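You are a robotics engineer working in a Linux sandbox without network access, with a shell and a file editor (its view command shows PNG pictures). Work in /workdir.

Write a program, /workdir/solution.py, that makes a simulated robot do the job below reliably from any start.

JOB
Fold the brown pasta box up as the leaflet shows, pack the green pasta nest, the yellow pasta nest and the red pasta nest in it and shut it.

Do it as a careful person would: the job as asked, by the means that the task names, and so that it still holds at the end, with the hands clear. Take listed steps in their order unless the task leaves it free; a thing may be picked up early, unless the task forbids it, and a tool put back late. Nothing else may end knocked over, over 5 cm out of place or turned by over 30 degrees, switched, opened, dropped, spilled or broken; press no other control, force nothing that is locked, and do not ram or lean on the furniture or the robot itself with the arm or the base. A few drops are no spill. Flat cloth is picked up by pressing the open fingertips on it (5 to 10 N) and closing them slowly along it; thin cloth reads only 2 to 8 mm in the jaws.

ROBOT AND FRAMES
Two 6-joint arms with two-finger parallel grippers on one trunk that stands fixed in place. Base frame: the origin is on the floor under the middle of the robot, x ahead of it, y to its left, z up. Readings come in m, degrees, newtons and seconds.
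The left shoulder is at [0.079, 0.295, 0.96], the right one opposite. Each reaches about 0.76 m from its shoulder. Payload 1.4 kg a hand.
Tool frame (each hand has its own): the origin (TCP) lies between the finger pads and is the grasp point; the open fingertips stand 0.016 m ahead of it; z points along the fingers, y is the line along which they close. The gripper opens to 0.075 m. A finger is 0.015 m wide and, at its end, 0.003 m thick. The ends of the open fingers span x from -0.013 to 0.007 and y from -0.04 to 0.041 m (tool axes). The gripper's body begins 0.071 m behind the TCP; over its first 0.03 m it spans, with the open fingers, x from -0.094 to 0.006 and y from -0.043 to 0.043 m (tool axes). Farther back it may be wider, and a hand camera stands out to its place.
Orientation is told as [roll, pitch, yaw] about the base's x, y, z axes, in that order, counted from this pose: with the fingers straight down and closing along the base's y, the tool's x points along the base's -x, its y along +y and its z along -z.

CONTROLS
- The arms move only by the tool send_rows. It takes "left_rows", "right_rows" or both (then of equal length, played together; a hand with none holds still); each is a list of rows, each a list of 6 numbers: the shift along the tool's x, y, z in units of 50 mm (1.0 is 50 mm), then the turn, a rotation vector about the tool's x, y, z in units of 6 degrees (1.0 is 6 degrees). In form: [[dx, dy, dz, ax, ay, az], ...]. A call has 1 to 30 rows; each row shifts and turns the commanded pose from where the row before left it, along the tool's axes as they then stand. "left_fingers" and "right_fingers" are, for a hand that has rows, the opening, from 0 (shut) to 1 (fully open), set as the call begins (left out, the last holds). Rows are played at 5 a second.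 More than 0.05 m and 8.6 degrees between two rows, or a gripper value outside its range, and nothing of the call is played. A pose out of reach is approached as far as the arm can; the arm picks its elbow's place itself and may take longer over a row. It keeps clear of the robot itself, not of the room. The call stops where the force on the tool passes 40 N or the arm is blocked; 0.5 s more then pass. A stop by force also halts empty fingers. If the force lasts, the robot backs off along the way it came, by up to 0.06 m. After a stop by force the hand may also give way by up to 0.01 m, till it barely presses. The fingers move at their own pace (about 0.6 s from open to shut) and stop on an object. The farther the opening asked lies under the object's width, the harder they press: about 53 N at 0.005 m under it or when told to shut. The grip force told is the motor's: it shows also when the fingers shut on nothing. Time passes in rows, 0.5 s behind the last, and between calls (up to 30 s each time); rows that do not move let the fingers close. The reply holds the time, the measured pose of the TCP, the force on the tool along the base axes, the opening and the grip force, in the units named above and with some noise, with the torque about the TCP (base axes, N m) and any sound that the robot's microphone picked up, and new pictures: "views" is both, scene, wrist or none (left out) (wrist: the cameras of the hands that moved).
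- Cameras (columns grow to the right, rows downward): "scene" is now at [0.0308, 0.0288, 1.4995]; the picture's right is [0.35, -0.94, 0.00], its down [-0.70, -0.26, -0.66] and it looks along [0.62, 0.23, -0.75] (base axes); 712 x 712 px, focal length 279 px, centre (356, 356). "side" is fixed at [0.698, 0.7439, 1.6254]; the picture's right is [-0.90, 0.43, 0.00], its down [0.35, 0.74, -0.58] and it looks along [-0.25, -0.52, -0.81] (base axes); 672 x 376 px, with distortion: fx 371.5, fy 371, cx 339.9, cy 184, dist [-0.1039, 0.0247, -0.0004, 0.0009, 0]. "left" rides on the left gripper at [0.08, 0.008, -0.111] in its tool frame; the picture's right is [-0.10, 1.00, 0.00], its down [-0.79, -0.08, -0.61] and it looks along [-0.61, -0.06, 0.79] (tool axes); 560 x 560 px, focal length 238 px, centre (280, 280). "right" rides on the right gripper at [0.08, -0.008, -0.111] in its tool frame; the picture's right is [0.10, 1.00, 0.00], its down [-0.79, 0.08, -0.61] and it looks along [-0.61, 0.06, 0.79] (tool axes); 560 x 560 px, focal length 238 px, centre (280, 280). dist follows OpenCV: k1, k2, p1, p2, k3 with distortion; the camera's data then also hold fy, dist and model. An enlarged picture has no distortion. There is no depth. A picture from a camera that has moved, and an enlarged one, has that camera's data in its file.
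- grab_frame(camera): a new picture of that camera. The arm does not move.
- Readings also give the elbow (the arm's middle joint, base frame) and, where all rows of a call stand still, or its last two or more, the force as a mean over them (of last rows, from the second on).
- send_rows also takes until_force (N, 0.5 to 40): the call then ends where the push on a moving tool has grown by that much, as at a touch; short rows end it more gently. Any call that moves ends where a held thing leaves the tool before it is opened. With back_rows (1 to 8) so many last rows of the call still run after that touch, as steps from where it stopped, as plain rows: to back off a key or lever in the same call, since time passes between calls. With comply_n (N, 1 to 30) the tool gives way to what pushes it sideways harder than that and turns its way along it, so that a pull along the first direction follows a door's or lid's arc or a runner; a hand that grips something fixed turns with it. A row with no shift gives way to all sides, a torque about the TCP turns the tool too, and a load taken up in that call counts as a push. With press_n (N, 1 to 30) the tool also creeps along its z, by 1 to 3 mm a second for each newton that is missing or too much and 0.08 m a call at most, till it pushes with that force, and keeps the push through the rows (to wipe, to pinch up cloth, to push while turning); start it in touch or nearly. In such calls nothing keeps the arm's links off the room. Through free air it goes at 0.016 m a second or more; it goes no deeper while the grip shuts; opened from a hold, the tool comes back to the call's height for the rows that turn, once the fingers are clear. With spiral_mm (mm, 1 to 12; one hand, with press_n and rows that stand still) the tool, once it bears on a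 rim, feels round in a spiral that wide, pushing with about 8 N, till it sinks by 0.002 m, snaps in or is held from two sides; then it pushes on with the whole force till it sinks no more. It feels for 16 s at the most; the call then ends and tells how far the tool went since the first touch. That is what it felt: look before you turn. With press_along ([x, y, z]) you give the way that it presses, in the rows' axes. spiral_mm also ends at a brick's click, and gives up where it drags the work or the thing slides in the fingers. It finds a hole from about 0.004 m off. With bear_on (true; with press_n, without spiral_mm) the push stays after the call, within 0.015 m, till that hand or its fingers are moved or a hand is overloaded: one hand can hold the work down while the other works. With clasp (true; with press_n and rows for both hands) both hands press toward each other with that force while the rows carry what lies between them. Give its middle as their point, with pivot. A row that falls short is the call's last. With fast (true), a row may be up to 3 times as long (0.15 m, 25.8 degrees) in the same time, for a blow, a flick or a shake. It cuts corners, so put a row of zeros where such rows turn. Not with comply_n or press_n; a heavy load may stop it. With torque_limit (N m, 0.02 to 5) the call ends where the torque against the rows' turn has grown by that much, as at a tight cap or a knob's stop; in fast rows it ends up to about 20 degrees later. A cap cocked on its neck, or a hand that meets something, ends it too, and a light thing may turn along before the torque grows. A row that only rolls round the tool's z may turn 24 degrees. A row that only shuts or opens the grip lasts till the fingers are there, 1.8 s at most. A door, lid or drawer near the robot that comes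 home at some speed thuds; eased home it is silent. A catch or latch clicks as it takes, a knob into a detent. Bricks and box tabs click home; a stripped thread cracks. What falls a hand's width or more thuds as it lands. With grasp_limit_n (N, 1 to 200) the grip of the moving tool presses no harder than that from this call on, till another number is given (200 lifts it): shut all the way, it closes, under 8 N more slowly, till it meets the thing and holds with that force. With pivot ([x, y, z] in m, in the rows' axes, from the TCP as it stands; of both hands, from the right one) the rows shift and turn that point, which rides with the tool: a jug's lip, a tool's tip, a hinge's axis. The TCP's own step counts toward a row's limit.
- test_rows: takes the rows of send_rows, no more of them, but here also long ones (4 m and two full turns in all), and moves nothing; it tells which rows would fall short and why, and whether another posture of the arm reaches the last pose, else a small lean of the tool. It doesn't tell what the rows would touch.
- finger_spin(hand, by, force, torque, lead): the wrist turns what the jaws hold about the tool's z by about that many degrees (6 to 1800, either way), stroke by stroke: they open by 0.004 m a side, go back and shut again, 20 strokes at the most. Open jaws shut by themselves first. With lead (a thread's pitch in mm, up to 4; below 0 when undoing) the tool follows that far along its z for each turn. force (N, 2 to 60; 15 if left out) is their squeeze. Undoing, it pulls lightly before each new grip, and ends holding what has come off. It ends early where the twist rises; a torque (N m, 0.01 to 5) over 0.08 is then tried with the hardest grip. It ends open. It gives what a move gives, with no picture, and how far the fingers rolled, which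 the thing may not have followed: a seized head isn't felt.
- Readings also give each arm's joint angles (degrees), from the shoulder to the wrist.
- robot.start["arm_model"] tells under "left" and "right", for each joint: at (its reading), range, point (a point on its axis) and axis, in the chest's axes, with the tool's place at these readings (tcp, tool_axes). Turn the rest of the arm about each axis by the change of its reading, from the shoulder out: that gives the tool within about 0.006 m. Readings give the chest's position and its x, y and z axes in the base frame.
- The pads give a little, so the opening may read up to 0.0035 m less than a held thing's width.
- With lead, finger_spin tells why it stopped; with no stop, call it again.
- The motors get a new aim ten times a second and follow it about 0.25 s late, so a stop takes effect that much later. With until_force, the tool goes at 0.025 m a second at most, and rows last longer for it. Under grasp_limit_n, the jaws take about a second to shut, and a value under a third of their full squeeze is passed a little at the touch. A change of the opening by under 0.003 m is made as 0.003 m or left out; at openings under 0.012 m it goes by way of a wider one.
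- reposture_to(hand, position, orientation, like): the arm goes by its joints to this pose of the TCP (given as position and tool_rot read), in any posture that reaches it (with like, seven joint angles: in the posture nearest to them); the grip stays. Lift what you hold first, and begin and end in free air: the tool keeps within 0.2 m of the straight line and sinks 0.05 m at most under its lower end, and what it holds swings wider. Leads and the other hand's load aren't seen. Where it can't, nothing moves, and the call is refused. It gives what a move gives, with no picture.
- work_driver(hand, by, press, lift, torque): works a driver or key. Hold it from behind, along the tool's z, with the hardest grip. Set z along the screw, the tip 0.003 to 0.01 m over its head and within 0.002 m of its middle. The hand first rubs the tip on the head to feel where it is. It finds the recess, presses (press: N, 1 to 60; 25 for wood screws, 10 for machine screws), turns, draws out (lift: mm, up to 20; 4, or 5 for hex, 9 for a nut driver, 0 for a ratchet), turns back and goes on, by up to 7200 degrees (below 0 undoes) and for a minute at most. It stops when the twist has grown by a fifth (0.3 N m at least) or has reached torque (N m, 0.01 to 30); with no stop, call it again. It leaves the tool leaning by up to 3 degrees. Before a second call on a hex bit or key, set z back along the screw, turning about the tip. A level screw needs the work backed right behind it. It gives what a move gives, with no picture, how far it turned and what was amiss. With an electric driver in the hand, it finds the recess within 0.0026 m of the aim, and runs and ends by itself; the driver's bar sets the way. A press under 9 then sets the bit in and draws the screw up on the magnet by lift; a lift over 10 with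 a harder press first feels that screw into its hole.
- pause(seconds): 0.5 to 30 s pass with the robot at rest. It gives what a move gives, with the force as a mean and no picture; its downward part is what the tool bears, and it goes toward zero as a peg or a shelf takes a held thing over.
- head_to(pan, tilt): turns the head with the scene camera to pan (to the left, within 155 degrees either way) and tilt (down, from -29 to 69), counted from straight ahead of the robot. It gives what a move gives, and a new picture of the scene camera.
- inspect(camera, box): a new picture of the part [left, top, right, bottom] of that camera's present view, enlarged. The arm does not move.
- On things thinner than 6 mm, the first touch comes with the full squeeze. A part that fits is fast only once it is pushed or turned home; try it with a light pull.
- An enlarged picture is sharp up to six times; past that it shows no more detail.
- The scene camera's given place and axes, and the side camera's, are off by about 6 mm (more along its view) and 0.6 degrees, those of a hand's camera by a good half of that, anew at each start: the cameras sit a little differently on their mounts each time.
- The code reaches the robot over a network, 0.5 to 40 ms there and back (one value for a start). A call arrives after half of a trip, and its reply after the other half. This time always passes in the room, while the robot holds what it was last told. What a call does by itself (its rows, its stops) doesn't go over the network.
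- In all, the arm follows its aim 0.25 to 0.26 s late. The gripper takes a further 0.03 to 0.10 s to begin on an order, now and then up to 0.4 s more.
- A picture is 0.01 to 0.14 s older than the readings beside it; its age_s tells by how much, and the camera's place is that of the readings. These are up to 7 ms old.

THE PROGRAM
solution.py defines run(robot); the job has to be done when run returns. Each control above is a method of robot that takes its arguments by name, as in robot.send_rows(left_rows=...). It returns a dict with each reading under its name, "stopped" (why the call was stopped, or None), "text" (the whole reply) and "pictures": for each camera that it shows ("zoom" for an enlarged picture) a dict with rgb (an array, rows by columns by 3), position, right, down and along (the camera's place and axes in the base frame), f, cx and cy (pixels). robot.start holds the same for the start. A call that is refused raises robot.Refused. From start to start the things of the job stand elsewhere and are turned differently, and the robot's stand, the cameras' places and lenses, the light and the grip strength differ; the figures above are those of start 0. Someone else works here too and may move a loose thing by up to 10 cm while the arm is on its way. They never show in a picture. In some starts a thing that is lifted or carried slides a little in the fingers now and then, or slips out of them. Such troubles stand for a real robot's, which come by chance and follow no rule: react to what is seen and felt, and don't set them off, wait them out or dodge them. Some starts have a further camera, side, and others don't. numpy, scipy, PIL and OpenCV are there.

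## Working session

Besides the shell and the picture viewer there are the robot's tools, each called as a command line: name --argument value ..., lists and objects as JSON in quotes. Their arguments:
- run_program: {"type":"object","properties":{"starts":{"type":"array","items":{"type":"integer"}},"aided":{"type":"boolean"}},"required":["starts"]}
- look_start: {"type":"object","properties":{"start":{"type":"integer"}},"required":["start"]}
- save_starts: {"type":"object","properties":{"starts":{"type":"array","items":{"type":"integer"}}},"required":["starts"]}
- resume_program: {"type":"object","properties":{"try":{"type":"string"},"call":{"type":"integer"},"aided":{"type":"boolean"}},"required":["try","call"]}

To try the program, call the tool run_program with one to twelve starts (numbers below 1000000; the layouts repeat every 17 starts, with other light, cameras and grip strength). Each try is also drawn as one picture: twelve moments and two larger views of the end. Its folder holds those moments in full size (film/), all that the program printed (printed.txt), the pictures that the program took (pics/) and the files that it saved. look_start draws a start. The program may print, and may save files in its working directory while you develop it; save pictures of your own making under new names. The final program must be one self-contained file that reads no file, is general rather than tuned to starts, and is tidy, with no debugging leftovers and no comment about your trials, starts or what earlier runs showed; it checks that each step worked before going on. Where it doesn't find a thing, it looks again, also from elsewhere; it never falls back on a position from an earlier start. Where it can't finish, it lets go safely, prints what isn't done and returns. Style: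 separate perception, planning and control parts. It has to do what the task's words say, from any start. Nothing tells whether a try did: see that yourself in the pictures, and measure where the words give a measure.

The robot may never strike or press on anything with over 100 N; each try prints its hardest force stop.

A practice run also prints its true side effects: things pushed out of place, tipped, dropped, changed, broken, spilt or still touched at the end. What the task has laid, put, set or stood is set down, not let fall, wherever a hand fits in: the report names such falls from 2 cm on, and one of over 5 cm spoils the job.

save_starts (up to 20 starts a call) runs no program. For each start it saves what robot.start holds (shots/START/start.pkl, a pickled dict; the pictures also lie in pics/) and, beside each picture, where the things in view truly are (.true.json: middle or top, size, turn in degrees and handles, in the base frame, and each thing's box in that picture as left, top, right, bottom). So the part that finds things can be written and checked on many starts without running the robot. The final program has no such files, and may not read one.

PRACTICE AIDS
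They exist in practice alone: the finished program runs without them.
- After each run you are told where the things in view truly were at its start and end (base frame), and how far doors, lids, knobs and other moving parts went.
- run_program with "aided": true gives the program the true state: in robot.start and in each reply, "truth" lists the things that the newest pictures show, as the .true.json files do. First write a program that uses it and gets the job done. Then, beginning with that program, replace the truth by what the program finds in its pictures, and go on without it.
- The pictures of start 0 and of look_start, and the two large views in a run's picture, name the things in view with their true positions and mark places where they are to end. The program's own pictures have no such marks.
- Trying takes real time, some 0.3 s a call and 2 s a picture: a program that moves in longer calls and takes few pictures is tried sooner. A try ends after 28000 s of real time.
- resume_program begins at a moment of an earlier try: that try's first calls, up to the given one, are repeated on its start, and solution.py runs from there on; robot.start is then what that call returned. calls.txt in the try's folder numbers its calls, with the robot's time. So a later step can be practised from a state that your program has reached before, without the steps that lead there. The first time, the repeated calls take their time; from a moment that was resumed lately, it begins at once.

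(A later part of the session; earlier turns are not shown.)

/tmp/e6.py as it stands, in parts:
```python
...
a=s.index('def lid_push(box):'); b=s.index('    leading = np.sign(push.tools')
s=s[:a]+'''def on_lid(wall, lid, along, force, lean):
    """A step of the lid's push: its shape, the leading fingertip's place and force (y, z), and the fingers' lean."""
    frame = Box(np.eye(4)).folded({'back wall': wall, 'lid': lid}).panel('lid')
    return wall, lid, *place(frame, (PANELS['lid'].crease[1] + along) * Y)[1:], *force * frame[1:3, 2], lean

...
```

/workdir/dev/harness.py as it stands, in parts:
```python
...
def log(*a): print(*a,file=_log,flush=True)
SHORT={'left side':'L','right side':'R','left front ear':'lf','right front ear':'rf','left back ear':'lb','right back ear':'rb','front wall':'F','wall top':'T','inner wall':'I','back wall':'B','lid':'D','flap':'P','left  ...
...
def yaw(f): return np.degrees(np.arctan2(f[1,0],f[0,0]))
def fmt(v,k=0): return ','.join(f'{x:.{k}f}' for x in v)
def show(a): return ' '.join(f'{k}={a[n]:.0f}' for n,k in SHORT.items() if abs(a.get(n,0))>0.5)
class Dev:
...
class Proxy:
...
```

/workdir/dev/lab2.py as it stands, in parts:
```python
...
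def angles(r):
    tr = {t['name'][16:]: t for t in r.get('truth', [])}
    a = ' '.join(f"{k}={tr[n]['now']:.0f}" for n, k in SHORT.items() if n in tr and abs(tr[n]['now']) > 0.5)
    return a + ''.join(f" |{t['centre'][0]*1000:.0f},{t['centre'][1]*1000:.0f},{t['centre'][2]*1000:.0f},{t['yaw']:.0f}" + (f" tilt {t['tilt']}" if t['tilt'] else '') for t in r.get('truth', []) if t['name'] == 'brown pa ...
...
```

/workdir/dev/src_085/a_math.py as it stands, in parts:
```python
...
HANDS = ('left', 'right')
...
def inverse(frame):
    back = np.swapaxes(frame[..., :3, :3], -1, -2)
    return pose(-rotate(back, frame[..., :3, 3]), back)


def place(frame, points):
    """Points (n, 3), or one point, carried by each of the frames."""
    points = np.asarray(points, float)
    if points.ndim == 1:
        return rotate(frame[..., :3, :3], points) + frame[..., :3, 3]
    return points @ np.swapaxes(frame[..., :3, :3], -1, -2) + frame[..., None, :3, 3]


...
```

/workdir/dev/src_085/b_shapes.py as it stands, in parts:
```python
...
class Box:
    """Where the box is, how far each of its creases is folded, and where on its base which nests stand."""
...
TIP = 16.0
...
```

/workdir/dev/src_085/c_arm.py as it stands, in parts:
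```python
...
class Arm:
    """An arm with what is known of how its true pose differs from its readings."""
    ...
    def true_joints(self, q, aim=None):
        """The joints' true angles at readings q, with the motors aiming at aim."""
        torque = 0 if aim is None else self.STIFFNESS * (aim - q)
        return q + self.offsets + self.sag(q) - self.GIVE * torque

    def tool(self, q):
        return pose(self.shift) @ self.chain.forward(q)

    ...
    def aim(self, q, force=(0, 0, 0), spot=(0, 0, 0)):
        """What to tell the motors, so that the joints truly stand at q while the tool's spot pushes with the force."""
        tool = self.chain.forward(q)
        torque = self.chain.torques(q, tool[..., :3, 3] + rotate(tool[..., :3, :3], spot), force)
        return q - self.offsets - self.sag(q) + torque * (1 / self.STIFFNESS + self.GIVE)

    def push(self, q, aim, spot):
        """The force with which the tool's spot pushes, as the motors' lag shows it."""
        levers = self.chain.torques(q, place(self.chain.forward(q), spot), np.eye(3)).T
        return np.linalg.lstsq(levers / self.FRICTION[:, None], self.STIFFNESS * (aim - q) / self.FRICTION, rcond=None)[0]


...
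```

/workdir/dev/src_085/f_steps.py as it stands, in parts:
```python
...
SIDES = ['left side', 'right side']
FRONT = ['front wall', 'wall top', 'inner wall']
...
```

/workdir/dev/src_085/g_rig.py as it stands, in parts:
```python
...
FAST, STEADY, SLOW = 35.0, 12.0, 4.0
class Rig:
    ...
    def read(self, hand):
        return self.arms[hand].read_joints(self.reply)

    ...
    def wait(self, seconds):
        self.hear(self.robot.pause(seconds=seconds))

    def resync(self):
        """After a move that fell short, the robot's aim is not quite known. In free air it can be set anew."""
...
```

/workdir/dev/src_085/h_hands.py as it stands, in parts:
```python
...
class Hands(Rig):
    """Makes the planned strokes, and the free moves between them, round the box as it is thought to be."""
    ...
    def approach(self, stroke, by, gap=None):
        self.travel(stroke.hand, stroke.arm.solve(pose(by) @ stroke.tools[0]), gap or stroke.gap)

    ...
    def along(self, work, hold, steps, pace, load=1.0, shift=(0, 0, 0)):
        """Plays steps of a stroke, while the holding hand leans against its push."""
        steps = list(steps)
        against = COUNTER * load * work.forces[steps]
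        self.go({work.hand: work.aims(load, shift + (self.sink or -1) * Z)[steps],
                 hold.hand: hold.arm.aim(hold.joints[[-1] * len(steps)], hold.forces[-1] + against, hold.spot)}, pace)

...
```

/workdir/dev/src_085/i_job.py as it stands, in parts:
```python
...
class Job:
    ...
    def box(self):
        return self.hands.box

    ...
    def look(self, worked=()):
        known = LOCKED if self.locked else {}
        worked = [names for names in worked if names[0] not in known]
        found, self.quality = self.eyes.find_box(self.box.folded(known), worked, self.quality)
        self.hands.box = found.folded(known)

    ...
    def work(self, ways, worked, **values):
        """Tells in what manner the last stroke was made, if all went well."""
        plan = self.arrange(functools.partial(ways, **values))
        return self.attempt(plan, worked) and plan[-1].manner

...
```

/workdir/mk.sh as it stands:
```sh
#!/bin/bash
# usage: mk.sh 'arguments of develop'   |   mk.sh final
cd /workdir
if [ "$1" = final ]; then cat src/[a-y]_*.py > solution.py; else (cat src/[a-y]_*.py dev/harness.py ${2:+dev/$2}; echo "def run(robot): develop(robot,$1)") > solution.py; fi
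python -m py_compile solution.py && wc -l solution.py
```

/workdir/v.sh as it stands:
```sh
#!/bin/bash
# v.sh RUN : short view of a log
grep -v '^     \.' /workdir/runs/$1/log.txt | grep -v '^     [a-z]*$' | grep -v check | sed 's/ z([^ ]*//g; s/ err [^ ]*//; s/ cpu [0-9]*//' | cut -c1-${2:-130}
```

```bash
cd /workdir && ./v.sh 087_start122 150 | tail -32; python - <<'EOF'
ls=[l.split() for l in open('/workdir/runs/086_start122/calls.txt') if l[0].isdigit()]
print([(int(ls[i+2][0]),ls[i+2][1]) for i in range(len(ls)-2) if all(ls[i+k][3]=='inspect' for k in range(3))])
EOF
ls runs/087_start122/ck
```

```text
  LOOK #161 t=344 q=0.39 l3/0.34 r9/0.43 @465,134,-16 []: L=77 R=77 lf=77 rb=-1 stale R rf F T I
  PLAN hold:l0.0 push:r0.9 set:r0.5
  LOOK #178 t=377 q=0.38 l2/0.32 r14/0.35 @465,135,-16 []: L=77 R=71 lf=77 rf=78 rb=-1 stale R rf F T I
== 5 the left back ear t=377 mem=447
  PLAN hold:r0.2 push:l0.1 set:l0.1
  LOOK #195 t=414 q=0.38 l1/0.30 r16/0.32 @465,135,-16 []: L=71 R=70 lf=77 rf=77 lb=94 rb=-1 stale R rf F T I
== 6 the right back ear t=414 mem=447
  PLAN lug:l0.0 465,135 -1
  LOOK #206 t=432 q=0.42 l4/0.37 r8/0.42 @471,134,-2 []: L=77 R=69 lf=76 rf=77 lb=94 rb=-1 stale R rf F T I
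  PLAN hold:r0.2 push:l1.0 set:l0.2
  LOOK #224 t=478 q=0.43 l2/0.36 r6/0.43 @471,134,-2 []: L=77 R=69 lf=76 rf=77 lb=94 rb=92 stale R rf F T I
== 7 the front wall t=478 mem=448
  PLAN lug:l0.0 431,134 -2
  LOOK #235 t=511 q=0.42 l3/0.35 r6/0.41 @436,133,-2 []: L=77 R=70 lf=76 rf=77 lb=94 rb=92 stale rf F T I
  PLAN hold:l1.7 nudge:r0.4 push:r0.2
  LOOK #253 t=547 q=0.41 l3/0.33 r6/0.36 @436,132,-2 []: L=77 R=70 lf=76 rf=77 lb=94 rb=92 T=47 stale rf F T I
  PLAN lug:l0.0 436,92 -2
  LOOK #264 t=567 q=0.44 l4/0.33 r7/0.39 @438,97,-1 []: L=77 R=69 lf=76 rf=77 lb=94 rb=92 T=47 stale R lf rf F T I
  PLAN hold:l0.7 hoist:r0.9
  LOOK #280 t=602 q=0.41 l3/0.31 r10/0.28 @438,96,-1 []: L=73 R=69 lf=76 rf=77 lb=94 rb=92 F=43 T=45 stale R lf rf F T I
  PLAN lug:l0.0 438,96 -1
  LOOK #291 t=620 q=0.42 l4/0.34 r9/0.32 @441,96,-1 []: L=77 R=69 lf=76 rf=77 lb=94 rb=92 F=40 T=45 stale R lf rf F T I
  PLAN lug:l0.1 441,96 -1
  LOOK #302 t=641 q=0.42 l3/0.33 r6/0.34 @442,95,-1 []: L=77 R=77 lf=76 rf=78 lb=94 rb=92 F=38 T=46 stale R lf rf F T I
  PLAN hold:l0.0 roll:r0.2
   STOP 333 stopped in row 3 (right hand): the held thing left the tool; the commanded pose is now the
  resync ['1.0,-0.3,0.5,-1.4,1.2,1.2', '0.2,-0.1,-0.2,-0.4,0.8,0.7'] > ['0.0,-0.2,0.2,-0.3,0.5,0.6', '0.0,-0.2,0.1,-0.3,0.3,0.3'] set() 1.5s
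  LOOK #352 t=714 q=0.41 l3/0.39 r8/0.42 @442,96,-1 []: L=89 R=88 lf=88 rf=89 lb=94 rb=92 F=89 T=79 I=44 stale R lf rf F T I
  PLAN hold:l0.0 roll:r0.2
   !! heard: click, click 8
  LOOK #377 t=759 q=0.45 l2/0.38 r7/0.42 @442,96,-1 []: L=89 R=88 lf=89 rf=89 lb=94 rb=92 F=89 T=80 I=98 stale R lf rf F T I
DONE t=759 cpu=100 mem=448
[(48, '101.7'), (71, '152.6'), (87, '191.4'), (102, '230.7'), (112, '247.6'), (130, '289.0'), (148, '329.6'), (159, '347.8'), (176, '380.3'), (193, '417.1'), (204, '435.7'), (222, '480.0'), (233, '509.5'), (252, '544.5'), (263, '562.7'), (279, '598.1'), (290, '615.2'), (301, '632.6'), (343, '686.5'), (354, '704.0'), (396, '757.5'), (407, '775.5'), (449, '829.3'), (460, '846.8'), (502, '900.4'), (513, '918.6'), (555, '972.7'), (566, '993.4'), (608, '1047.4'), (619, '1065.7'), (661, '1120.3'), (672, '1137.7'), (714, '1193.8'), (725, '1211.9'), (775, '1279.0'), (786, '1299.6'), (797, '1320.2'), (848, '1388.2')]
104.pkl
114.pkl
132.pkl
150.pkl
161.pkl
178.pkl
195.pkl
206.pkl
224.pkl
235.pkl
253.pkl
264.pkl
280.pkl
291.pkl
302.pkl
352.pkl
377.pkl
42.pkl
50.pkl
73.pkl
89.pkl
```

```bash
cd /workdir && cat > dev/xr.py <<'EOF'
"""resume an unaided try with the checkpoint of another try on the same start; the box is set from the truth"""
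_restore=restore
def restore(p,path):
    j=_restore(p,path); h=j.hands; h.astray=set(HANDS)
    h.aims={k:h.arms[k].aim(Arm.WATCH) for k in HANDS}
    p.grab_frame(camera='scene')
    h.box=Box(Dev.map@Dev.frame,h.box.angles|Dev.angles,h.box.nests); log('TRUE',show(Dev.angles),fmt(Dev.frame[:2,3]),round(yaw(Dev.frame)))
    h.resync(); j.look([tuple(FRONT[:2])]); log('SEEN',show(h.box.angles))
    return j
EOF
./mk.sh 'truth=False,resume="/workdir/runs/087_start122/ck/302.pkl",first=7,last=7' xr.py; grep -n "roll" -A14 runs/087_start122/log.txt | sed -n '1,60p' | cut -c1-150
```

```text
2635 solution.py
214:  PLAN hold:l0.0 z(-4,-8,-100)x(-10,-3,1) roll:r0.2 z(31,0,-95)x(-10,0,-3)
215-    check 0.40/0.42
216-     . 305 l 1,98,3 F-1,0,-14 R18 || 
217:     roll
218-     . 307 r -2,-61,57 F-0,5,-3 R12 g61 | l 1,99,3 F-0,1,-14 R17 || L=76 R=78 lf=111 rf=109 F=94 T=54 I=2
219-     . 308 r -2,-59,55 F-0,5,-10 R14 g61 | l 1,99,3 F-1,1,-14 R18 || L=79 R=79 lf=116 rf=116 T=65
220-     . 309 r -1,-58,55 F1,7,-18 R22 g61 | l 1,99,3 F-1,1,-14 R17 || L=80 R=80 lf=117 rf=117 T=67
221-     . 310 r -2,-60,53 F-1,4,1 R6 g61 | l 1,99,3 F-1,1,-14 R17 || T=68
222-     . 311 r -1,-58,54 F1,6,-10 R16 g61 | l 1,99,3 F-1,1,-14 R17 || 
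223-     . 312 r -1,-58,55 F1,6,-17 R24 g61 | l 1,99,3 F-1,1,-14 R17 || L=81 R=81 lf=118 T=69
224-     . 313 r -1,-55,55 F-0,4,-1 R4 g61 | l 1,99,3 F-1,1,-14 R17 || L=80 lf=114 rf=113 F=93 T=67
225-     . 314 r -1,-54,54 F1,5,-9 R16 g61 | l 1,99,3 F-1,1,-14 R17 || L=82 R=82 lf=115 rf=114 T=68 I=5
226-     . 315 r -1,-54,54 F1,5,-16 R23 g61 | l 1,99,3 F-1,1,-14 R17 || L=83 R=83 lf=116 rf=115 T=71 I=6
227-     . 316 r -1,-55,54 F-1,3,1 R2 g61 | l 1,99,3 F-1,1,-14 R17 || lf=114 rf=112 F=92 T=72 I=5
228-     . 317 r -1,-54,54 F1,4,-9 R14 g61 | l 0,99,3 F-1,1,-14 R17 || R=84
229-     . 318 r -0,-54,54 F1,5,-16 R21 g61 | l 1,99,3 F-1,1,-14 R16 || L=84 lf=115 rf=113 T=73 I=7
230-     . 319 r -1,-54,54 F-1,3,1 R2 g61 | l 1,99,3 F-1,1,-14 R17 || L=83 R=85 lf=111 rf=107 I=5
231-     . 320 r -0,-53,54 F1,5,-9 R15 g61 | l 0,99,3 F-1,1,-14 R16 || L=84 T=72 I=7
--
261:  PLAN hold:l0.0 z(-4,-8,-100)x(-10,-3,1) roll:r0.2 z(31,0,-95)x(-10,0,-3)
262-    check 0.40/0.41
263-     . 355 l -2,101,3 F-0,0,-15 R17 || 
264:     roll
265-   !! heard: click, click 8
266-     . 357 r -4,-49,57 F-0,-0,-1 R6 g62 | l -2,101,3 F-0,0,-15 R16 || T=81 I=98
267-     . 358 r -5,-41,45 F0,-0,0 R6 g62 | l -2,101,3 F-0,0,-15 R16 || 
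268-     . 359 r -5,-42,40 F0,0,-2 R3 g62 | l -2,101,3 F-0,0,-15 R17 || 
269-     . 360 r -7,-45,30 F-0,-0,-1 R2 g62 | l -2,101,3 F-0,0,-15 R16 || 
270-     . 361 r -7,-47,24 F0,-0,-1 R4 g62 | l -2,101,3 F-0,0,-15 R18 || 
271-     . 362 r -6,-50,20 F1,1,-2 R4 g62 | l -2,101,3 F-0,0,-15 R16 || 
272-     . 363 r -5,-49,21 F1,1,-2 R5 g28 | l -2,101,3 F-0,0,-14 R16 || 
273-     . 364 r -6,-41,1 F1,2,-6 R10 g28 | l -2,101,3 F-0,0,-14 R17 || 
274-     . 365 r -3,-41,3 F0,-0,4 R4 g9 | l -2,100,3 F-1,0,-14 R18 || I=100 B=1 @442,96,-1 tilt1
275-     . 366 r -3,-42,4 F-0,-1,3 R4 g9 | l -2,100,3 F-1,0,-14 R16 || 
276-     . 367 r -3,-42,1 F-1,2,-17 R22 g9 | l -2,100,3 F-1,0,-14 R15 || I=99
277-     . 368 r -2,-42,2 F-0,-1,2 R1 g9 | l -2,100,3 F-1,0,-14 R17 || 
278-     . 369 r -2,-44,2 F-0,-0,1 R5 g44 || I=98
```

resume_program --try "086_start122" --call 301 --aided true

```text
start 122: the program ran to its end; ended at 768 s after 92 calls; force stops 0; side effects: none; picture: runs/088_start122/film.png
truly, at the start (base frame, m): brown pasta box middle [0.476, 0.171, 0.751], turned 0.0 degrees; green pasta nest middle [0.352, -0.139, 0.771], turned -95.0 degrees; brown pasta box inside top [0.476, 0.173, 0.753], turned 0.0 degrees; yellow pasta nest middle [0.442, -0.148, 0.771], turned -45.0 degrees; red pasta nest middle [0.531, -0.156, 0.771], turned 5.0 degrees; brown pasta box left front ear middle [0.36, 0.069, 0.751], turned to -0.0 degrees (shut 90.0, open 0.0); brown pasta box left side middle [0.36, 0.171, 0.751], turned to 0.0 degrees (shut 90.0, open 0.0); brown pasta box left back ear middle [0.361, 0.271, 0.751], turned to 0.0 degrees (shut 90.0, open 0.0); brown pasta box front wall middle [0.476, 0.07, 0.751], turned to -0.0 degrees (shut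 90.0, open 0.0); brown pasta box wall top middle [0.476, 0.043, 0.751], turned to -0.0 degrees (shut 90.0, open 0.0); brown pasta box inner wall middle [0.476, 0.016, 0.751], turned to 0.0 degrees (shut 90.0, open 0.0); brown pasta box back wall middle [0.476, 0.272, 0.751], turned to -0.0 degrees (shut 90.0, open 0.0); brown pasta box left lid wing middle [0.371, 0.371, 0.751], turned to 0.0 degrees (shut 90.0, open 0.0); brown pasta box right front ear middle [0.592, 0.069, 0.751], turned to -0.0 degrees (shut 90.0, open 0.0); brown pasta box right side middle [0.592, 0.171, 0.751], turned to 0.0 degrees (shut 90.0, open 0.0); pasta board middle [0.442, -0.148, 0.754], turned -95.0 degrees
truly, at the end (base frame, m): brown pasta box middle [0.434, 0.099, 0.752], turned 0.0 degrees; green pasta nest middle [0.352, -0.139, 0.771], turned -95.0 degrees; brown pasta box inside top [0.434, 0.101, 0.753], turned 0.0 degrees; yellow pasta nest middle [0.442, -0.148, 0.771], turned -45.0 degrees; red pasta nest middle [0.531, -0.156, 0.771], turned 5.0 degrees; brown pasta box left lid wing middle [0.327, 0.298, 0.752], turned to 0.1 degrees (shut 90.0, open 0.0); brown pasta box lid flap middle [0.432, 0.387, 0.752], turned to 0.0 degrees (shut 90.0, open 0.0); brown pasta box lid middle [0.432, 0.296, 0.751], turned to 0.0 degrees (shut 90.0, open 0.0); brown pasta box left back ear middle [0.368, 0.17, 0.776], turned to 94.8 degrees (shut 90.0, open 0.0); brown pasta box back wall middle [0.433, 0.2, 0.752], turned to -0.0 degrees (shut 90.0, open 0.0); brown pasta box right lid wing middle [0.538, 0.3, 0.752], turned to 0.0 degrees (shut 90.0, open 0.0); brown pasta box right back ear middle [0.498, 0.173, 0.776], turned to 91.1 degrees (shut 90.0, open 0.0); brown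 pasta box left side middle [0.342, 0.099, 0.776], turned to 88.9 degrees (shut 90.0, open 0.0); pasta board middle [0.442, -0.148, 0.754], turned -95.0 degrees
truly, parts that move: brown pasta box left front ear turns from 90 (shut) to 0 (open) degrees: -0 at the start, -0 to 134.4 on the way, 89.6 at the end; brown pasta box left side turns from 90 (shut) to 0 (open) degrees: 0 at the start, 0 to 129.3 on the way, 88.9 at the end; brown pasta box left back ear turns from 90 (shut) to 0 (open) degrees: 0 at the start, 0 to 164.7 on the way, 94.8 at the end; brown pasta box front wall turns from 90 (shut) to 0 (open) degrees: -0 at the start, -0 to 94.3 on the way, 89.5 at the end; brown pasta box wall top turns from 90 (shut) to 0 (open) degrees: -0 at the start, -0 to 98.1 on the way, 81 at the end; brown pasta box inner wall turns from 90 (shut) to 0 (open) degrees: 0 at the start, -0.6 to 109.3 on the way, 98.1 at the end; brown pasta box back wall turns from 90 (shut) to 0 (open) degrees: -0 at the start, -0.1 to 1.8 on the way, -0 at the end; brown pasta box left lid wing turns from 90 (shut) to 0 (open) degrees: 0 at the start, 0 to 0.1 on the way, 0.1 at the end
```

```bash
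cd /workdir && cut -c1-170 runs/088_start122/log.txt | head -70; sed -n 231,260p runs/087_start122/log.txt | cut -c1-150
```

```text
TRUE L=74 lb=95 rb=91 431,99 0
  resync ['0.3,-0.4,-0.0,-0.1,0.6,0.4', '0.6,-0.8,0.8,-1.3,0.6,1.3'] > ['0.1,-0.2,0.1,-0.2,0.6,0.3', '0.1,-0.2,0.2,-0.4,0.3,0.4'] set() 1.5s
  LOOK #308 t=634 q=0.42 l3/0.31 r7/0.38 @436,98,-0 err 0.3,0.1,0.3 [] cpu 3: L=74 R=77 lf=76 rf=80 lb=95 rb=91 F=40 T=47 stale R lf rf F T I
SEEN L=74 R=77 lf=76 rf=80 lb=94 rb=92 F=40 T=47 lw=-1
== 7 the front wall t=634 mem=345
  PLAN lug:l0.0 z(0,-0,-100)x(-0,10,0) 436,98 0
     lug
    check 0.43/0.42
     . 311 l -92,-1,-0 F0,1,-3 R2 g44 || L=74 R=79 lf=77 rf=80 lb=95 rb=91 F=40 T=47 I=1 @435,97,-0
     . 312 l -92,-0,-2 F-0,-0,-1 R1 g2 || L=89 R=78 lf=85 F=38 @438,97,-0
     . 313 l -92,-0,-2 F-0,-0,-1 R1 g2 || 
     . 314 l -94,-0,-2 F-0,-0,-1 R2 g44 || L=74 lf=77
     . 315 l -95,-0,36 F-0,-0,3 R2 g44 || 
  LOOK #319 t=652 q=0.43 l4/0.31 r5/0.33 @438,97,0 err -0.4,-0.5,0.3 [] cpu 2: L=74 R=76 lf=76 rf=80 lb=95 rb=91 F=38 T=47 stale R lf rf F T I
  PLAN hold:l0.0 z(-4,-8,-100)x(-10,-3,1) roll:r0.2 z(31,-0,-95)x(-10,0,-3)
    check 0.42/0.43
     . 322 l -1,99,3 F-0,0,-14 R19 || 
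     roll
     . 324 r -2,-59,58 F1,5,-4 R11 g61 | l -1,100,3 F-0,0,-14 R18 || L=75 lf=113 rf=109 F=94 T=56
     . 325 r -2,-57,56 F1,6,-11 R13 g61 | l -1,99,3 F-0,0,-14 R18 || L=78 R=79 lf=118 rf=116 T=65 I=2
     . 326 r -2,-56,55 F1,6,-17 R23 g61 | l -1,99,2 F-0,0,-14 R19 || L=80 R=80 lf=119 rf=118 T=69
     . 327 r -3,-56,54 F-1,4,0 R3 g61 | l -1,100,3 F-0,0,-14 R19 || T=70
     . 328 r -2,-54,55 F1,6,-10 R15 g61 | l -1,100,3 F-0,0,-14 R18 || R=81 lf=120 rf=119
     . 329 r -2,-54,55 F1,6,-17 R22 g61 | l -1,100,3 F-0,0,-14 R18 || L=81 I=3
     . 330 r -2,-54,54 F0,3,0 R2 g61 | l -1,100,3 F-0,0,-14 R18 || lf=119 rf=118 F=93 T=71
     . 331 r -2,-54,55 F0,5,-10 R13 g61 | l -1,100,3 F-0,0,-14 R18 || lf=120 F=94 T=70
     . 332 r -2,-53,55 F1,6,-17 R20 g61 | l -1,100,3 F-0,0,-14 R19 || R=82 F=93 T=71 I=4
     . 333 r -2,-53,55 F0,3,0 R8 g61 | l -1,100,3 F-0,0,-14 R19 || lf=118 rf=115
     . 334 r -2,-53,55 F0,4,-10 R12 g61 | l -1,100,3 F-0,0,-14 R18 || R=83 rf=114 T=70 I=5
     . 335 r -1,-52,54 F1,5,-16 R21 g61 | l -1,100,3 F-0,0,-14 R19 || L=83 R=84 lf=119 rf=115 T=72 I=6
     . 336 r -1,-52,54 F0,3,1 R2 g62 | l -1,100,3 F-0,0,-14 R18 || L=82 lf=116 rf=111 F=92 T=73 I=5
     . 337 r -1,-52,54 F0,3,-9 R11 g61 | l -1,100,3 F-0,0,-14 R18 || L=83 lf=117 rf=110 I=6
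     . 338 r -1,-51,54 F1,4,-15 R20 g61 | l -1,100,3 F-0,0,-14 R19 || L=84 R=85 rf=111 T=74 I=9
     . 339 r -1,-52,54 F-1,2,1 R3 g62 | l -1,100,3 F-0,0,-14 R19 || L=83 R=86 lf=114 rf=104 F=91 I=5
     . 340 r -1,-52,54 F0,3,-8 R11 g61 | l -1,100,3 F-0,0,-14 R18 || L=84 I=8
     . 341 r -1,-51,49 F0,3,-11 R17 g61 | l -1,100,3 F-0,0,-14 R18 || L=90 R=89 rf=105 T=83 I=10
     . 342 r -1,-51,49 F1,4,-17 R21 g61 | l -1,100,3 F-0,0,-14 R19 || L=91 R=90 T=85 I=11
     . 343 r -0,-49,54 F-1,2,2 R2 g62 | l -1,100,3 F-0,0,-14 R19 || L=86 R=89 lf=102 rf=90 F=90 T=75 I=5
     . 344 r -0,-48,50 F-0,2,-4 R10 g61 | l -1,100,3 F-0,0,-14 R19 || L=88 F=91 T=83 I=8
     . 345 r -0,-48,44 F-0,2,-6 R10 g61 | l -1,100,3 F-0,0,-14 R20 || L=92 R=90 lf=99 T=94 I=11
     . 346 r 0,-48,43 F0,3,-12 R18 g61 | l -1,100,2 F-0,0,-14 R19 || I=15
     . 347 r 3,-44,39 F0,1,-12 R14 g62 | l -1,100,2 F-0,0,-14 R19 || lf=97 T=92 I=24
     . 348 r 3,-43,28 F-0,-1,-6 R6 g62 | l -1,100,3 F-0,0,-14 R18 || L=90 lf=91 F=90 T=98 I=31
     . 349 r 3,-32,27 F-1,-5,-2 R4 g28 | l -1,99,3 F-0,0,-14 R19 || lf=90 I=40
   STOP 350 stopped in row 3 (right hand): the held thing left the tool; the commanded pose is now the
     . 350 r 2,-32,18 F0,0,0 R2 g28 | l -2,100,2 F0,0,0 R4 || I=49
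     . 351 r 2,-31,2 F-1,-1,-3 R8 g28 | l -1,100,3 F-0,-0,-14 R20 || I=59
     . 352 r 1,-40,2 F-1,-1,5 R9 g8 | l -1,100,3 F-0,-0,-14 R20 || L=88 R=88 T=71 I=109
     . 353 r 2,-40,3 F-1,-0,4 R2 g9 | l -1,100,3 F-0,0,-14 R20 || B=1 tilt1
     . 354 r 2,-42,0 F-1,3,-18 R26 g9 | l -1,100,2 F-0,0,-14 R20 || L=89 R=89 T=75 I=105
     . 355 r 2,-42,1 F-1,-0,1 R1 g9 | l -1,100,3 F-0,0,-14 R19 || 
     . 356 r 1,-46,2 F-0,1,-1 R3 g44 || L=88 R=88 T=76 I=103
     . 357 r 2,-45,59 F-1,0,3 R2 g44 || R=89 T=77 I=102
     . 358 r 0,-46,61 F-1,0,1 R6 || L=89
     . 359 r -2,-48,47 F-0,2,-6 R12 || 
     . 360 r -2,-48,48 F-1,3,-17 R24 || T=78 I=101
     . 361 r -4,-49,42 F-2,3,-22 R31 || 
     . 362 r -6,-50,68 F-0,-1,3 R3 || 
     . 363 l -3,100,11 F1,0,4 R2 || 
  resync ['0.6,-0.4,0.4,-0.7,0.9,0.7', '0.1,0.2,-0.7,-0.5,0.8,0.6'] > ['0.1,-0.1,0.1,-0.3,0.8,0.2', '0.2,0.2,-0.4,-0.0,0.7,0.2'] set() 1.5s
  LOOK #369 t=724 q=0.41 l3/0.38 r7/0.42 @438,97,0 err -0.2,-0.3,0.4 [] cpu 4: L=89 R=88 lf=90 rf=89 lb=95 rb=91 F=89 T=80 I=42 stale R lf rf F T I
  PLAN hold:l0.0 z(-4,-8,-100)x(-10,-3,1) roll:r0.2 z(31,0,-95)x(-10,0,-3)
    check 0.39/0.41
     . 372 l -0,102,3 F-1,-0,-15 R19 || 
     roll
   !! heard: click, click 8
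     . 374 r -2,-48,57 F-0,0,-1 R7 g62 | l -0,101,3 F-0,-0,-15 R17 || T=81 I=98
     . 375 r -3,-43,47 F0,1,-1 R8 g62 | l -0,101,3 F-0,-0,-15 R18 || 
     . 376 r -5,-44,38 F0,0,-2 R6 g62 | l -0,101,3 F-0,-0,-15 R17 || 
     . 377 r -5,-45,31 F0,-0,-2 R1 g62 | l -0,101,3 F-0,-0,-15 R17 || 
     . 320 r -0,-53,54 F1,5,-9 R15 g61 | l 0,99,3 F-1,1,-14 R16 || L=84 T=72 I=7
     . 321 r -0,-54,53 F1,5,-15 R22 g61 | l 1,99,3 F-1,1,-14 R17 || L=85 lf=112 I=12
     . 322 r -1,-52,54 F-1,3,1 R4 g62 | l 1,99,3 F-1,1,-14 R18 || L=84 R=86 lf=108 rf=102 F=91 T=73 I=5
     . 323 r -0,-52,54 F-0,4,-8 R10 g61 | l 1,99,3 F-1,1,-14 R16 || L=85 I=8
     . 324 r -0,-51,48 F0,4,-10 R18 g61 | l 1,99,3 F-1,1,-14 R16 || L=90 R=89 lf=106 T=85 I=10
     . 325 r -0,-51,48 F1,5,-16 R22 g61 | l 1,99,3 F-1,1,-14 R17 || L=91 R=90 T=86 I=12
     . 326 r 1,-52,54 F-1,2,1 R5 g62 | l 0,99,3 F-1,1,-14 R18 || L=87 R=89 lf=97 rf=90 F=90 T=74 I=5
     . 327 r -0,-51,51 F-0,3,-5 R6 g61 | l 0,99,3 F-1,1,-14 R17 || L=88 T=82 I=7
     . 328 r 0,-50,44 F-1,3,-7 R11 g61 | l 1,99,3 F-1,1,-14 R17 || L=90 R=90 lf=94 F=91 T=95 I=11
     . 329 r 1,-45,38 F-1,1,-7 R8 g62 | l 1,99,3 F-1,1,-14 R17 || lf=93 T=98 I=17
     . 330 r 2,-42,32 F-1,-1,-5 R8 g62 | l 1,99,3 F-1,1,-14 R17 || lf=92 I=25
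     . 331 r 4,-42,27 F-1,-1,-4 R7 g62 | l 1,98,3 F-1,1,-14 R17 || lf=91 I=30
     . 332 r 3,-31,28 F-1,-4,-2 R5 g28 | l 0,98,3 F-1,1,-14 R16 || lf=90 F=90 I=39
   STOP 333 stopped in row 3 (right hand): the held thing left the tool; the commanded pose is now the
     . 333 r 2,-32,20 F0,0,0 R2 g28 | l -1,98,2 F0,0,0 R4 || I=48
     . 334 r 2,-31,2 F-1,-1,-3 R8 g28 | l 0,99,3 F-1,1,-14 R20 || I=59
     . 335 r 0,-41,2 F-1,-1,6 R9 g8 | l 0,98,3 F-1,1,-14 R20 || L=88 R=88 T=70 I=110 @442,96,-1
     . 336 r 1,-41,6 F-1,-0,2 R4 g9 | l 0,98,3 F-1,1,-14 R20 || B=2 tilt2
     . 337 r 2,-42,1 F-1,2,-17 R27 g9 | l 0,99,2 F-1,1,-14 R20 || L=89 R=89 T=75 I=105 @442,95,-1
     . 338 r 2,-43,1 F-1,-1,1 R7 g9 | l 0,99,3 F-0,1,-14 R21 || 
     . 339 r 1,-46,1 F-0,1,0 R3 g44 || T=76 I=102
     . 340 r 1,-45,57 F-1,-0,5 R3 g44 || T=77
     . 341 r 1,-44,60 F-1,-0,2 R3 || 
     . 342 r -3,-46,47 F0,1,-6 R10 || 
     . 343 r -3,-47,46 F-1,2,-16 R23 || T=78 I=101
     . 344 r -4,-48,42 F-2,2,-22 R31 || 
     . 345 r -5,-49,66 F-0,-1,5 R2 || 
     . 346 l -3,100,10 F0,1,5 R5 || 
  resync ['1.0,-0.3,0.5,-1.4,1.2,1.2', '0.2,-0.1,-0.2,-0.4,0.8,0.7'] > ['0.0,-0.2,0.2,-0.3,0.5,0.6', '0.0,-0.2,0.1,-0.3,0.3,0.3'] set() 1.5s
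  LOOK #352 t=714 q=0.41 l3/0.39 r8/0.42 @442,96,-1 err -0.4,0.2,0.4 [] cpu 4: L=89 R=88 lf=88 rf=89 lb=94 rb=92 F=89 T=79 I=44 stale R lf rf F T I
```

```bash
cd /workdir && cat > dev/xr2.py <<'EOF'
"""logs the state at the moment of resuming"""
def develop(robot,resume,**k):
    p=Proxy(robot); j=restore(p,resume); h=j.hands
    rd={k:h.read(k) for k in HANDS}; F={k:h.reply[k+'_contact_force'] for k in HANDS}
    for c in ('scene','left','right'): p.grab_frame(camera=c)
    b=Box(Dev.map@Dev.frame,dict(Dev.angles)); log('TRUE',show(Dev.angles),fmt(b.frame[:2,3],1),round(yaw(b.frame),1))
    for k in HANDS:
        T=inverse(b.frame)@h.arms[k].tool(h.arms[k].true_joints(rd[k],rd[k]))
        log(k,'tips',place(T,(0,32,TIP)),place(T,(0,-32,TIP)),'z',T[:3,2],'x',T[:3,0],'F',F[k])
EOF
./mk.sh 'resume="/workdir/runs/087_start122/ck/302.pkl"' xr2.py; sed -n '300,346p' runs/086_start122/calls.txt | awk '{printf "%s %s %s; ", $1,$2,substr($4,1,4)}'
```

```text
2635 solution.py
300 632.2 insp; 301 632.6 insp; 302 636.3 send; 303 636.3 insp; 304 638.0 send; 305 641.2 send; 306 644.7 send; 307 645.6 send; 308 646.6 send; 309 647.9 send; 310 648.9 send; 311 649.9 send; 312 651.2 send; 313 652.1 send; 314 653.1 send; 315 654.4 send; 316 655.4 send; 317 656.3 send; 318 657.7 send; 319 658.7 send; 320 659.6 send; 321 660.9 send; 322 661.9 send; 323 662.8 send; 324 664.1 send; 325 665.1 send; 326 666.0 send; 327 667.3 send; 328 668.3 send; 329 669.2 send; 330 670.5 send; 331 671.5 send; 332 672.4 send; 333 673.8 send; 334 674.7 send; 335 675.6 send; 336 677.0 send; 337 678.9 send; 338 680.6 send; 339 682.2 send; 340 685.6 send; 341 685.7 insp; 342 686.2 insp; 343 686.5 insp; 344 691.4 send; 345 691.4 insp; 346 692.9 send; 
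```

resume_program --try "086_start122" --call 336 --aided true

```text
start 122: the program ran to its end; ended at 677 s after 3 calls; force stops 0; side effects: pasta box inner is still touched; pasta box back is still touched; picture: runs/089_start122/film.png
truly, at the start (base frame, m): brown pasta box middle [0.476, 0.171, 0.751], turned 0.0 degrees; green pasta nest middle [0.352, -0.139, 0.771], turned -95.0 degrees; brown pasta box inside top [0.476, 0.173, 0.753], turned 0.0 degrees; yellow pasta nest middle [0.442, -0.148, 0.771], turned -45.0 degrees; red pasta nest middle [0.531, -0.156, 0.771], turned 5.0 degrees; brown pasta box left front ear middle [0.36, 0.069, 0.751], turned to -0.0 degrees (shut 90.0, open 0.0); brown pasta box left side middle [0.36, 0.171, 0.751], turned to 0.0 degrees (shut 90.0, open 0.0); brown pasta box left back ear middle [0.361, 0.271, 0.751], turned to 0.0 degrees (shut 90.0, open 0.0); brown pasta box front wall middle [0.476, 0.07, 0.751], turned to -0.0 degrees (shut 90.0, open 0.0); brown pasta box wall top middle [0.476, 0.043, 0.751], turned to -0.0 degrees (shut 90.0, open 0.0); brown pasta box inner wall middle [0.476, 0.016, 0.751], turned to 0.0 degrees (shut 90.0, open 0.0); brown pasta box back wall middle [0.476, 0.272, 0.751], turned to -0.0 degrees (shut 90.0, open 0.0); brown pasta box left lid wing middle [0.371, 0.371, 0.751], turned to 0.0 degrees (shut 90.0, open 0.0); brown pasta box right front ear middle [0.592, 0.069, 0.751], turned to -0.0 degrees (shut 90.0, open 0.0); brown pasta box right side middle [0.592, 0.171, 0.751], turned to 0.0 degrees (shut 90.0, open 0.0); pasta board middle [0.442, -0.148, 0.754], turned -95.0 degrees
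truly, at the end (base frame, m): brown pasta box middle [0.431, 0.099, 0.751], turned 0.0 degrees; green pasta nest middle [0.352, -0.139, 0.771], turned -95.0 degrees; brown pasta box inside top [0.431, 0.101, 0.753], turned 0.0 degrees; yellow pasta nest middle [0.442, -0.148, 0.771], turned -45.0 degrees; red pasta nest middle [0.531, -0.156, 0.771], turned 5.0 degrees; brown pasta box back wall middle [0.431, 0.2, 0.751], turned to -0.0 degrees (shut 90.0, open 0.0); brown pasta box wall top middle [0.431, 0.028, 0.8], turned to 72.4 degrees (shut 90.0, open 0.0); brown pasta box inner wall middle [0.431, 0.055, 0.806], turned to 4.9 degrees (shut 90.0, open 0.0); brown pasta box front wall middle [0.431, 0.024, 0.776], turned to 92.4 degrees (shut 90.0, open 0.0); brown pasta box left back ear middle [0.363, 0.17, 0.779], turned to 94.9 degrees (shut 90.0, open 0.0); brown pasta box right back ear middle [0.498, 0.172, 0.778], turned to 91.2 degrees (shut 90.0, open 0.0); brown pasta box right front ear middle [0.499, 0.038, 0.778], turned to 114.2 degrees (shut 90.0, open 0.0); brown pasta box left front ear middle [0.362, 0.04, 0.779], turned to 119.2 degrees (shut 90.0, open 0.0); brown pasta box lid middle [0.43, 0.296, 0.752], turned to 0.0 degrees (shut 90.0, open 0.0); brown pasta box right side middle [0.525, 0.1, 0.776], turned to 83.2 degrees (shut 90.0, open 0.0); brown pasta box left side middle [0.336, 0.099, 0.775], turned to 81.8 degrees (shut 90.0, open 0.0)
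truly, parts that move: brown pasta box left front ear turns from 90 (shut) to 0 (open) degrees: -0 at the start, -0 to 124.9 on the way, 119.2 at the end; brown pasta box left side turns from 90 (shut) to 0 (open) degrees: 0 at the start, 0 to 82.3 on the way, 81.8 at the end; brown pasta box left back ear turns from 90 (shut) to 0 (open) degrees: 0 at the start, 0 to 94.9 on the way, 94.9 at the end; brown pasta box front wall turns from 90 (shut) to 0 (open) degrees: -0 at the start, -0 to 95.7 on the way, 92.4 at the end; brown pasta box wall top turns from 90 (shut) to 0 (open) degrees: -0 at the start, -0 to 72.5 on the way, 72.4 at the end; brown pasta box inner wall turns from 90 (shut) to 0 (open) degrees: 0 at the start, 0 to 6.4 on the way, 4.9 at the end; brown pasta box back wall turns from 90 (shut) to 0 (open) degrees: -0 at the start, -0 to -0 on the way, -0 at the end; brown pasta box left lid wing turns from 90 (shut) to 0 (open) degrees: 0 at the start, 0 to 0.1 on the way, 0.1 at the end
```

```bash
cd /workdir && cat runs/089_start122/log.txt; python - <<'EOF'
import glob,re
# number of pumps in all recorded rolls
for d in sorted(glob.glob('/workdir/runs/0[678]*/log.txt')):
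    ls=open(d).read().split('\n'); out=[]
    for i,l in enumerate(ls):
        if l.strip()=='roll':
            n=0; seq=[]
            for m in ls[i+1:]:
                if not m.startswith('     .'): 
                    if 'heard' in m or 'STOP' in m: continue
                    break
                if ' g28' in m: break
                seq.append(m)
            prev=[x for x in ls[:i] if 'LOOK' in x]
            lr=re.search(r': (L=\d+ R=\d+ lf=\d+ rf=\d+)',prev[-1]) if prev else None
            mx=max([int(x) for m in seq for x in re.findall(r'[lr]f=(\d+)',m)],default=0)
            out.append(f"{len(seq)}({lr.group(1) if lr else ''} max{mx})")
    if out and int(d.split('/')[-2][:3])>=66: print(d.split('/')[-2],*out)
EOF
```

```text
TRUE L=82 R=83 lf=119 rf=114 lb=95 rb=91 F=92 T=72 I=5 435.4,97.5 -0.3
left tips [-13.1 128.   -1.3] [ 3.8 66.4  2.7] z [-0.  -0.1 -1. ] x [-1.  -0.3  0.1] F [1.2, -0.1, 17.1]
right tips [  6.2 -48.7  57. ] [   6.9 -112.6   58.9] z [ 0.3 -0.  -1. ] x [-1.  -0.  -0.3] F [2.5, 0.7, -0.1]
066_start18 13(L=76 R=78 lf=78 rf=78 max123)
066_start20 6(L=75 R=77 lf=74 rf=73 max86) 6(L=75 R=77 lf=85 rf=88 max0) 6(L=75 R=77 lf=87 rf=87 max0) 7(L=75 R=78 lf=87 rf=86 max76) 6(L=75 R=77 lf=87 rf=88 max0)
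066_start22 15(L=76 R=79 lf=80 rf=76 max118)
067_start20 20(L=72 R=77 lf=77 rf=76 max122)
067_start21 27(L=78 R=78 lf=73 rf=79 max117)
067_start25 20(L=76 R=77 lf=80 rf=81 max116)
067_start32 35(L=74 R=77 lf=77 rf=78 max119) 6(L=88 R=88 lf=89 rf=89 max0)
070_start10 16(L=78 R=79 lf=77 rf=78 max115)
070_start13 10(L=78 R=80 lf=78 rf=76 max114)
070_start16 29(L=78 R=80 lf=79 rf=76 max116)
070_start2 30(L=78 R=79 lf=78 rf=77 max116)
070_start6 15(L=75 R=79 lf=78 rf=79 max115)
070_start7 15(L=77 R=78 lf=78 rf=79 max117)
071_start0 28(L=78 R=79 lf=79 rf=78 max114)
071_start11 19(L=78 R=78 lf=77 rf=80 max116)
071_start12 37(L=77 R=77 lf=79 rf=81 max119)
071_start14 15(L=78 R=79 lf=76 rf=76 max116)
071_start15 12(L=77 R=78 lf=76 rf=81 max116) 6(L=89 R=88 lf=89 rf=89 max0)
071_start16 31(L=78 R=80 lf=79 rf=77 max116)
071_start37 29(L=77 R=78 lf=77 rf=78 max116)
073_start1 21(L=75 R=78 lf=79 rf=80 max118)
073_start26 29(L=77 R=78 lf=79 rf=80 max116)
073_start31 29(L=76 R=79 lf=80 rf=77 max119)
073_start33 27(L=77 R=79 lf=80 rf=77 max116)
073_start34 18(L=78 R=77 lf=78 rf=77 max117)
073_start38 25(L=78 R=78 lf=77 rf=79 max115)
073_start5 16(L=78 R=79 lf=80 rf=80 max113)
073_start8 20(L=77 R=78 lf=79 rf=79 max116)
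079_start51 17(L=76 R=79 lf=80 rf=78 max118)
079_start53 22(L=77 R=79 lf=78 rf=77 max118)
079_start54 20(L=76 R=77 lf=77 rf=79 max116) 6(L=89 R=88 lf=89 rf=89 max0)
079_start55 15(L=78 R=78 lf=77 rf=79 max114)
079_start58 28(L=78 R=79 lf=79 rf=79 max114)
079_start62 16(L=75 R=78 lf=76 rf=80 max118)
079_start66 37(L=76 R=77 lf=80 rf=79 max116)
079_start67 14(L=77 R=79 lf=79 rf=80 max116)
082_start114 16(L=78 R=79 lf=78 rf=79 max114)
082_start115 15(L=75 R=79 lf=79 rf=78 max117)
082_start116 19(L=78 R=78 lf=80 rf=77 max116)
082_start117 30(L=78 R=79 lf=71 rf=75 max117)
087_start122 25(L=77 R=77 lf=76 rf=78 max118) 6(L=89 R=88 lf=88 rf=89 max0)
088_start122 25(L=74 R=76 lf=76 rf=80 max120) 6(L=89 R=88 lf=90 rf=89 max0)
```

```bash
cd /workdir && cat > dev/xr3.py <<'EOF'
exec_=None
_restore=restore
def restore(p,path):
    j=_restore(p,path); h=j.hands; h.astray=set(HANDS)
    h.aims={k:h.arms[k].aim(Arm.WATCH) for k in HANDS}
    p.grab_frame(camera='scene')
    h.box=Box(Dev.map@Dev.frame,h.box.angles|Dev.angles,h.box.nests)
    h.resync(); j.look([tuple(FRONT[:2])])
    return j
# name: (outward shift when loaded, outward shift when eased, lift when eased, limit, dwell)
VAR={'now':(0,0,0,13,0),'out6':(6,6,0,13,0),'out12':(12,12,0,13,0),'ratchet10':(10,0,0,13,0),'ratchet16':(16,0,0,13,0),'reverse10':(0,10,0,13,0),'lift3':(0,0,3,13,0),'dwell':(0,0,0,13,3),'now2':(0,0,0,13,0)}
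def st(): a=Dev.angles; return ' '.join(f"{SHORT[n]}{a[n]:.0f}" for n in SIDES+['left front ear','right front ear']+FRONT)
def bench_roll(self,work,hold):
    out=work.entry; self.approach(work,10*out+5*Z)
    for name,(lo,eo,lift,limit,dwell) in VAR.items():
        for err in ERRS:
            e=-err[0]*out+err[1]*Z; log('#',name,err)
            def gives(step):
                self.along(work,hold,[step],6,1,e+lo*out*(n>0))
                return self.push(work.hand,work.spot)[2]>-limit
            self.along(work,hold,range(4),6,1,e); seq=[]
            for n in range(14):
                if all(map(gives,(4,5,6))) or min(Dev.angles[s] for s in SIDES)>87.5: break
                if dwell: self.wait(dwell)
                seq.append(f"{Dev.angles['left side']:.0f}")
                self.along(work,hold,[3],6,0,e+eo*out+lift*Z)
            log('RESULT',name,err,n,' '.join(seq),'|',st())
            self.along(work,hold,[3,2,1,0],STEADY,0,5*Z); self.along(work,hold,[0],STEADY,0,5*Z+10*out); self.wait(2); log('REST',st())
ERRS=[(2,1)]
Hands._roll=bench_roll
def extra(j): j.work(roll_ways,[])
EOF
./mk.sh 'truth=False,resume="/workdir/runs/087_start122/ck/302.pkl",first=7,last=6,extra=extra' xr3.py
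```

```text
2657 solution.py
```

resume_program --try "086_start122" --call 301 --aided true

```text
start 122: the program ran to its end; ended at 859 s after 163 calls; force stops 0; side effects: none; picture: runs/090_start122/film.png
truly, at the start (base frame, m): brown pasta box middle [0.476, 0.171, 0.751], turned 0.0 degrees; green pasta nest middle [0.352, -0.139, 0.771], turned -95.0 degrees; brown pasta box inside top [0.476, 0.173, 0.753], turned 0.0 degrees; yellow pasta nest middle [0.442, -0.148, 0.771], turned -45.0 degrees; red pasta nest middle [0.531, -0.156, 0.771], turned 5.0 degrees; brown pasta box left front ear middle [0.36, 0.069, 0.751], turned to -0.0 degrees (shut 90.0, open 0.0); brown pasta box left side middle [0.36, 0.171, 0.751], turned to 0.0 degrees (shut 90.0, open 0.0); brown pasta box left back ear middle [0.361, 0.271, 0.751], turned to 0.0 degrees (shut 90.0, open 0.0); brown pasta box front wall middle [0.476, 0.07, 0.751], turned to -0.0 degrees (shut 90.0, open 0.0); brown pasta box wall top middle [0.476, 0.043, 0.751], turned to -0.0 degrees (shut 90.0, open 0.0); brown pasta box inner wall middle [0.476, 0.016, 0.751], turned to 0.0 degrees (shut 90.0, open 0.0); brown pasta box back wall middle [0.476, 0.272, 0.751], turned to -0.0 degrees (shut 90.0, open 0.0); brown pasta box left lid wing middle [0.371, 0.371, 0.751], turned to 0.0 degrees (shut 90.0, open 0.0); brown pasta box right front ear middle [0.592, 0.069, 0.751], turned to -0.0 degrees (shut 90.0, open 0.0); brown pasta box right side middle [0.592, 0.171, 0.751], turned to 0.0 degrees (shut 90.0, open 0.0); pasta board middle [0.442, -0.148, 0.754], turned -95.0 degrees
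truly, at the end (base frame, m): brown pasta box middle [0.431, 0.1, 0.752], turned 0.0 degrees; green pasta nest middle [0.352, -0.139, 0.771], turned -95.0 degrees; brown pasta box inside top [0.431, 0.101, 0.753], turned 0.0 degrees; yellow pasta nest middle [0.442, -0.148, 0.771], turned -45.0 degrees; red pasta nest middle [0.531, -0.156, 0.771], turned 5.0 degrees; brown pasta box left lid wing middle [0.325, 0.298, 0.752], turned to 0.1 degrees (shut 90.0, open 0.0); brown pasta box lid flap middle [0.43, 0.387, 0.752], turned to 0.0 degrees (shut 90.0, open 0.0); brown pasta box lid middle [0.43, 0.296, 0.751], turned to 0.0 degrees (shut 90.0, open 0.0); brown pasta box left back ear middle [0.359, 0.17, 0.782], turned to 94.8 degrees (shut 90.0, open 0.0); brown pasta box back wall middle [0.431, 0.2, 0.752], turned to -0.0 degrees (shut 90.0, open 0.0); brown pasta box right lid wing middle [0.536, 0.299, 0.752], turned to 0.0 degrees (shut 90.0, open 0.0); brown pasta box right back ear middle [0.501, 0.172, 0.78], turned to 91.2 degrees (shut 90.0, open 0.0); brown pasta box left side middle [0.333, 0.099, 0.775], turned to 74.2 degrees (shut 90.0, open 0.0); pasta board middle [0.442, -0.148, 0.754], turned -95.0 degrees
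truly, parts that move: brown pasta box left front ear turns from 90 (shut) to 0 (open) degrees: -0 at the start, -0 to 120.7 on the way, 77.1 at the end; brown pasta box left side turns from 90 (shut) to 0 (open) degrees: 0 at the start, 0 to 91.7 on the way, 74.2 at the end; brown pasta box left back ear turns from 90 (shut) to 0 (open) degrees: 0 at the start, 0 to 94.9 on the way, 94.8 at the end; brown pasta box front wall turns from 90 (shut) to 0 (open) degrees: -0 at the start, -0 to 94.2 on the way, 52.2 at the end; brown pasta box wall top turns from 90 (shut) to 0 (open) degrees: -0 at the start, -0 to 98.2 on the way, 52 at the end; brown pasta box inner wall turns from 90 (shut) to 0 (open) degrees: 0 at the start, 0 to 19.8 on the way, 7.4 at the end; brown pasta box back wall turns from 90 (shut) to 0 (open) degrees: -0 at the start, -0 to -0 on the way, -0 at the end; brown pasta box left lid wing turns from 90 (shut) to 0 (open) degrees: 0 at the start, 0 to 0.1 on the way, 0.1 at the end
```

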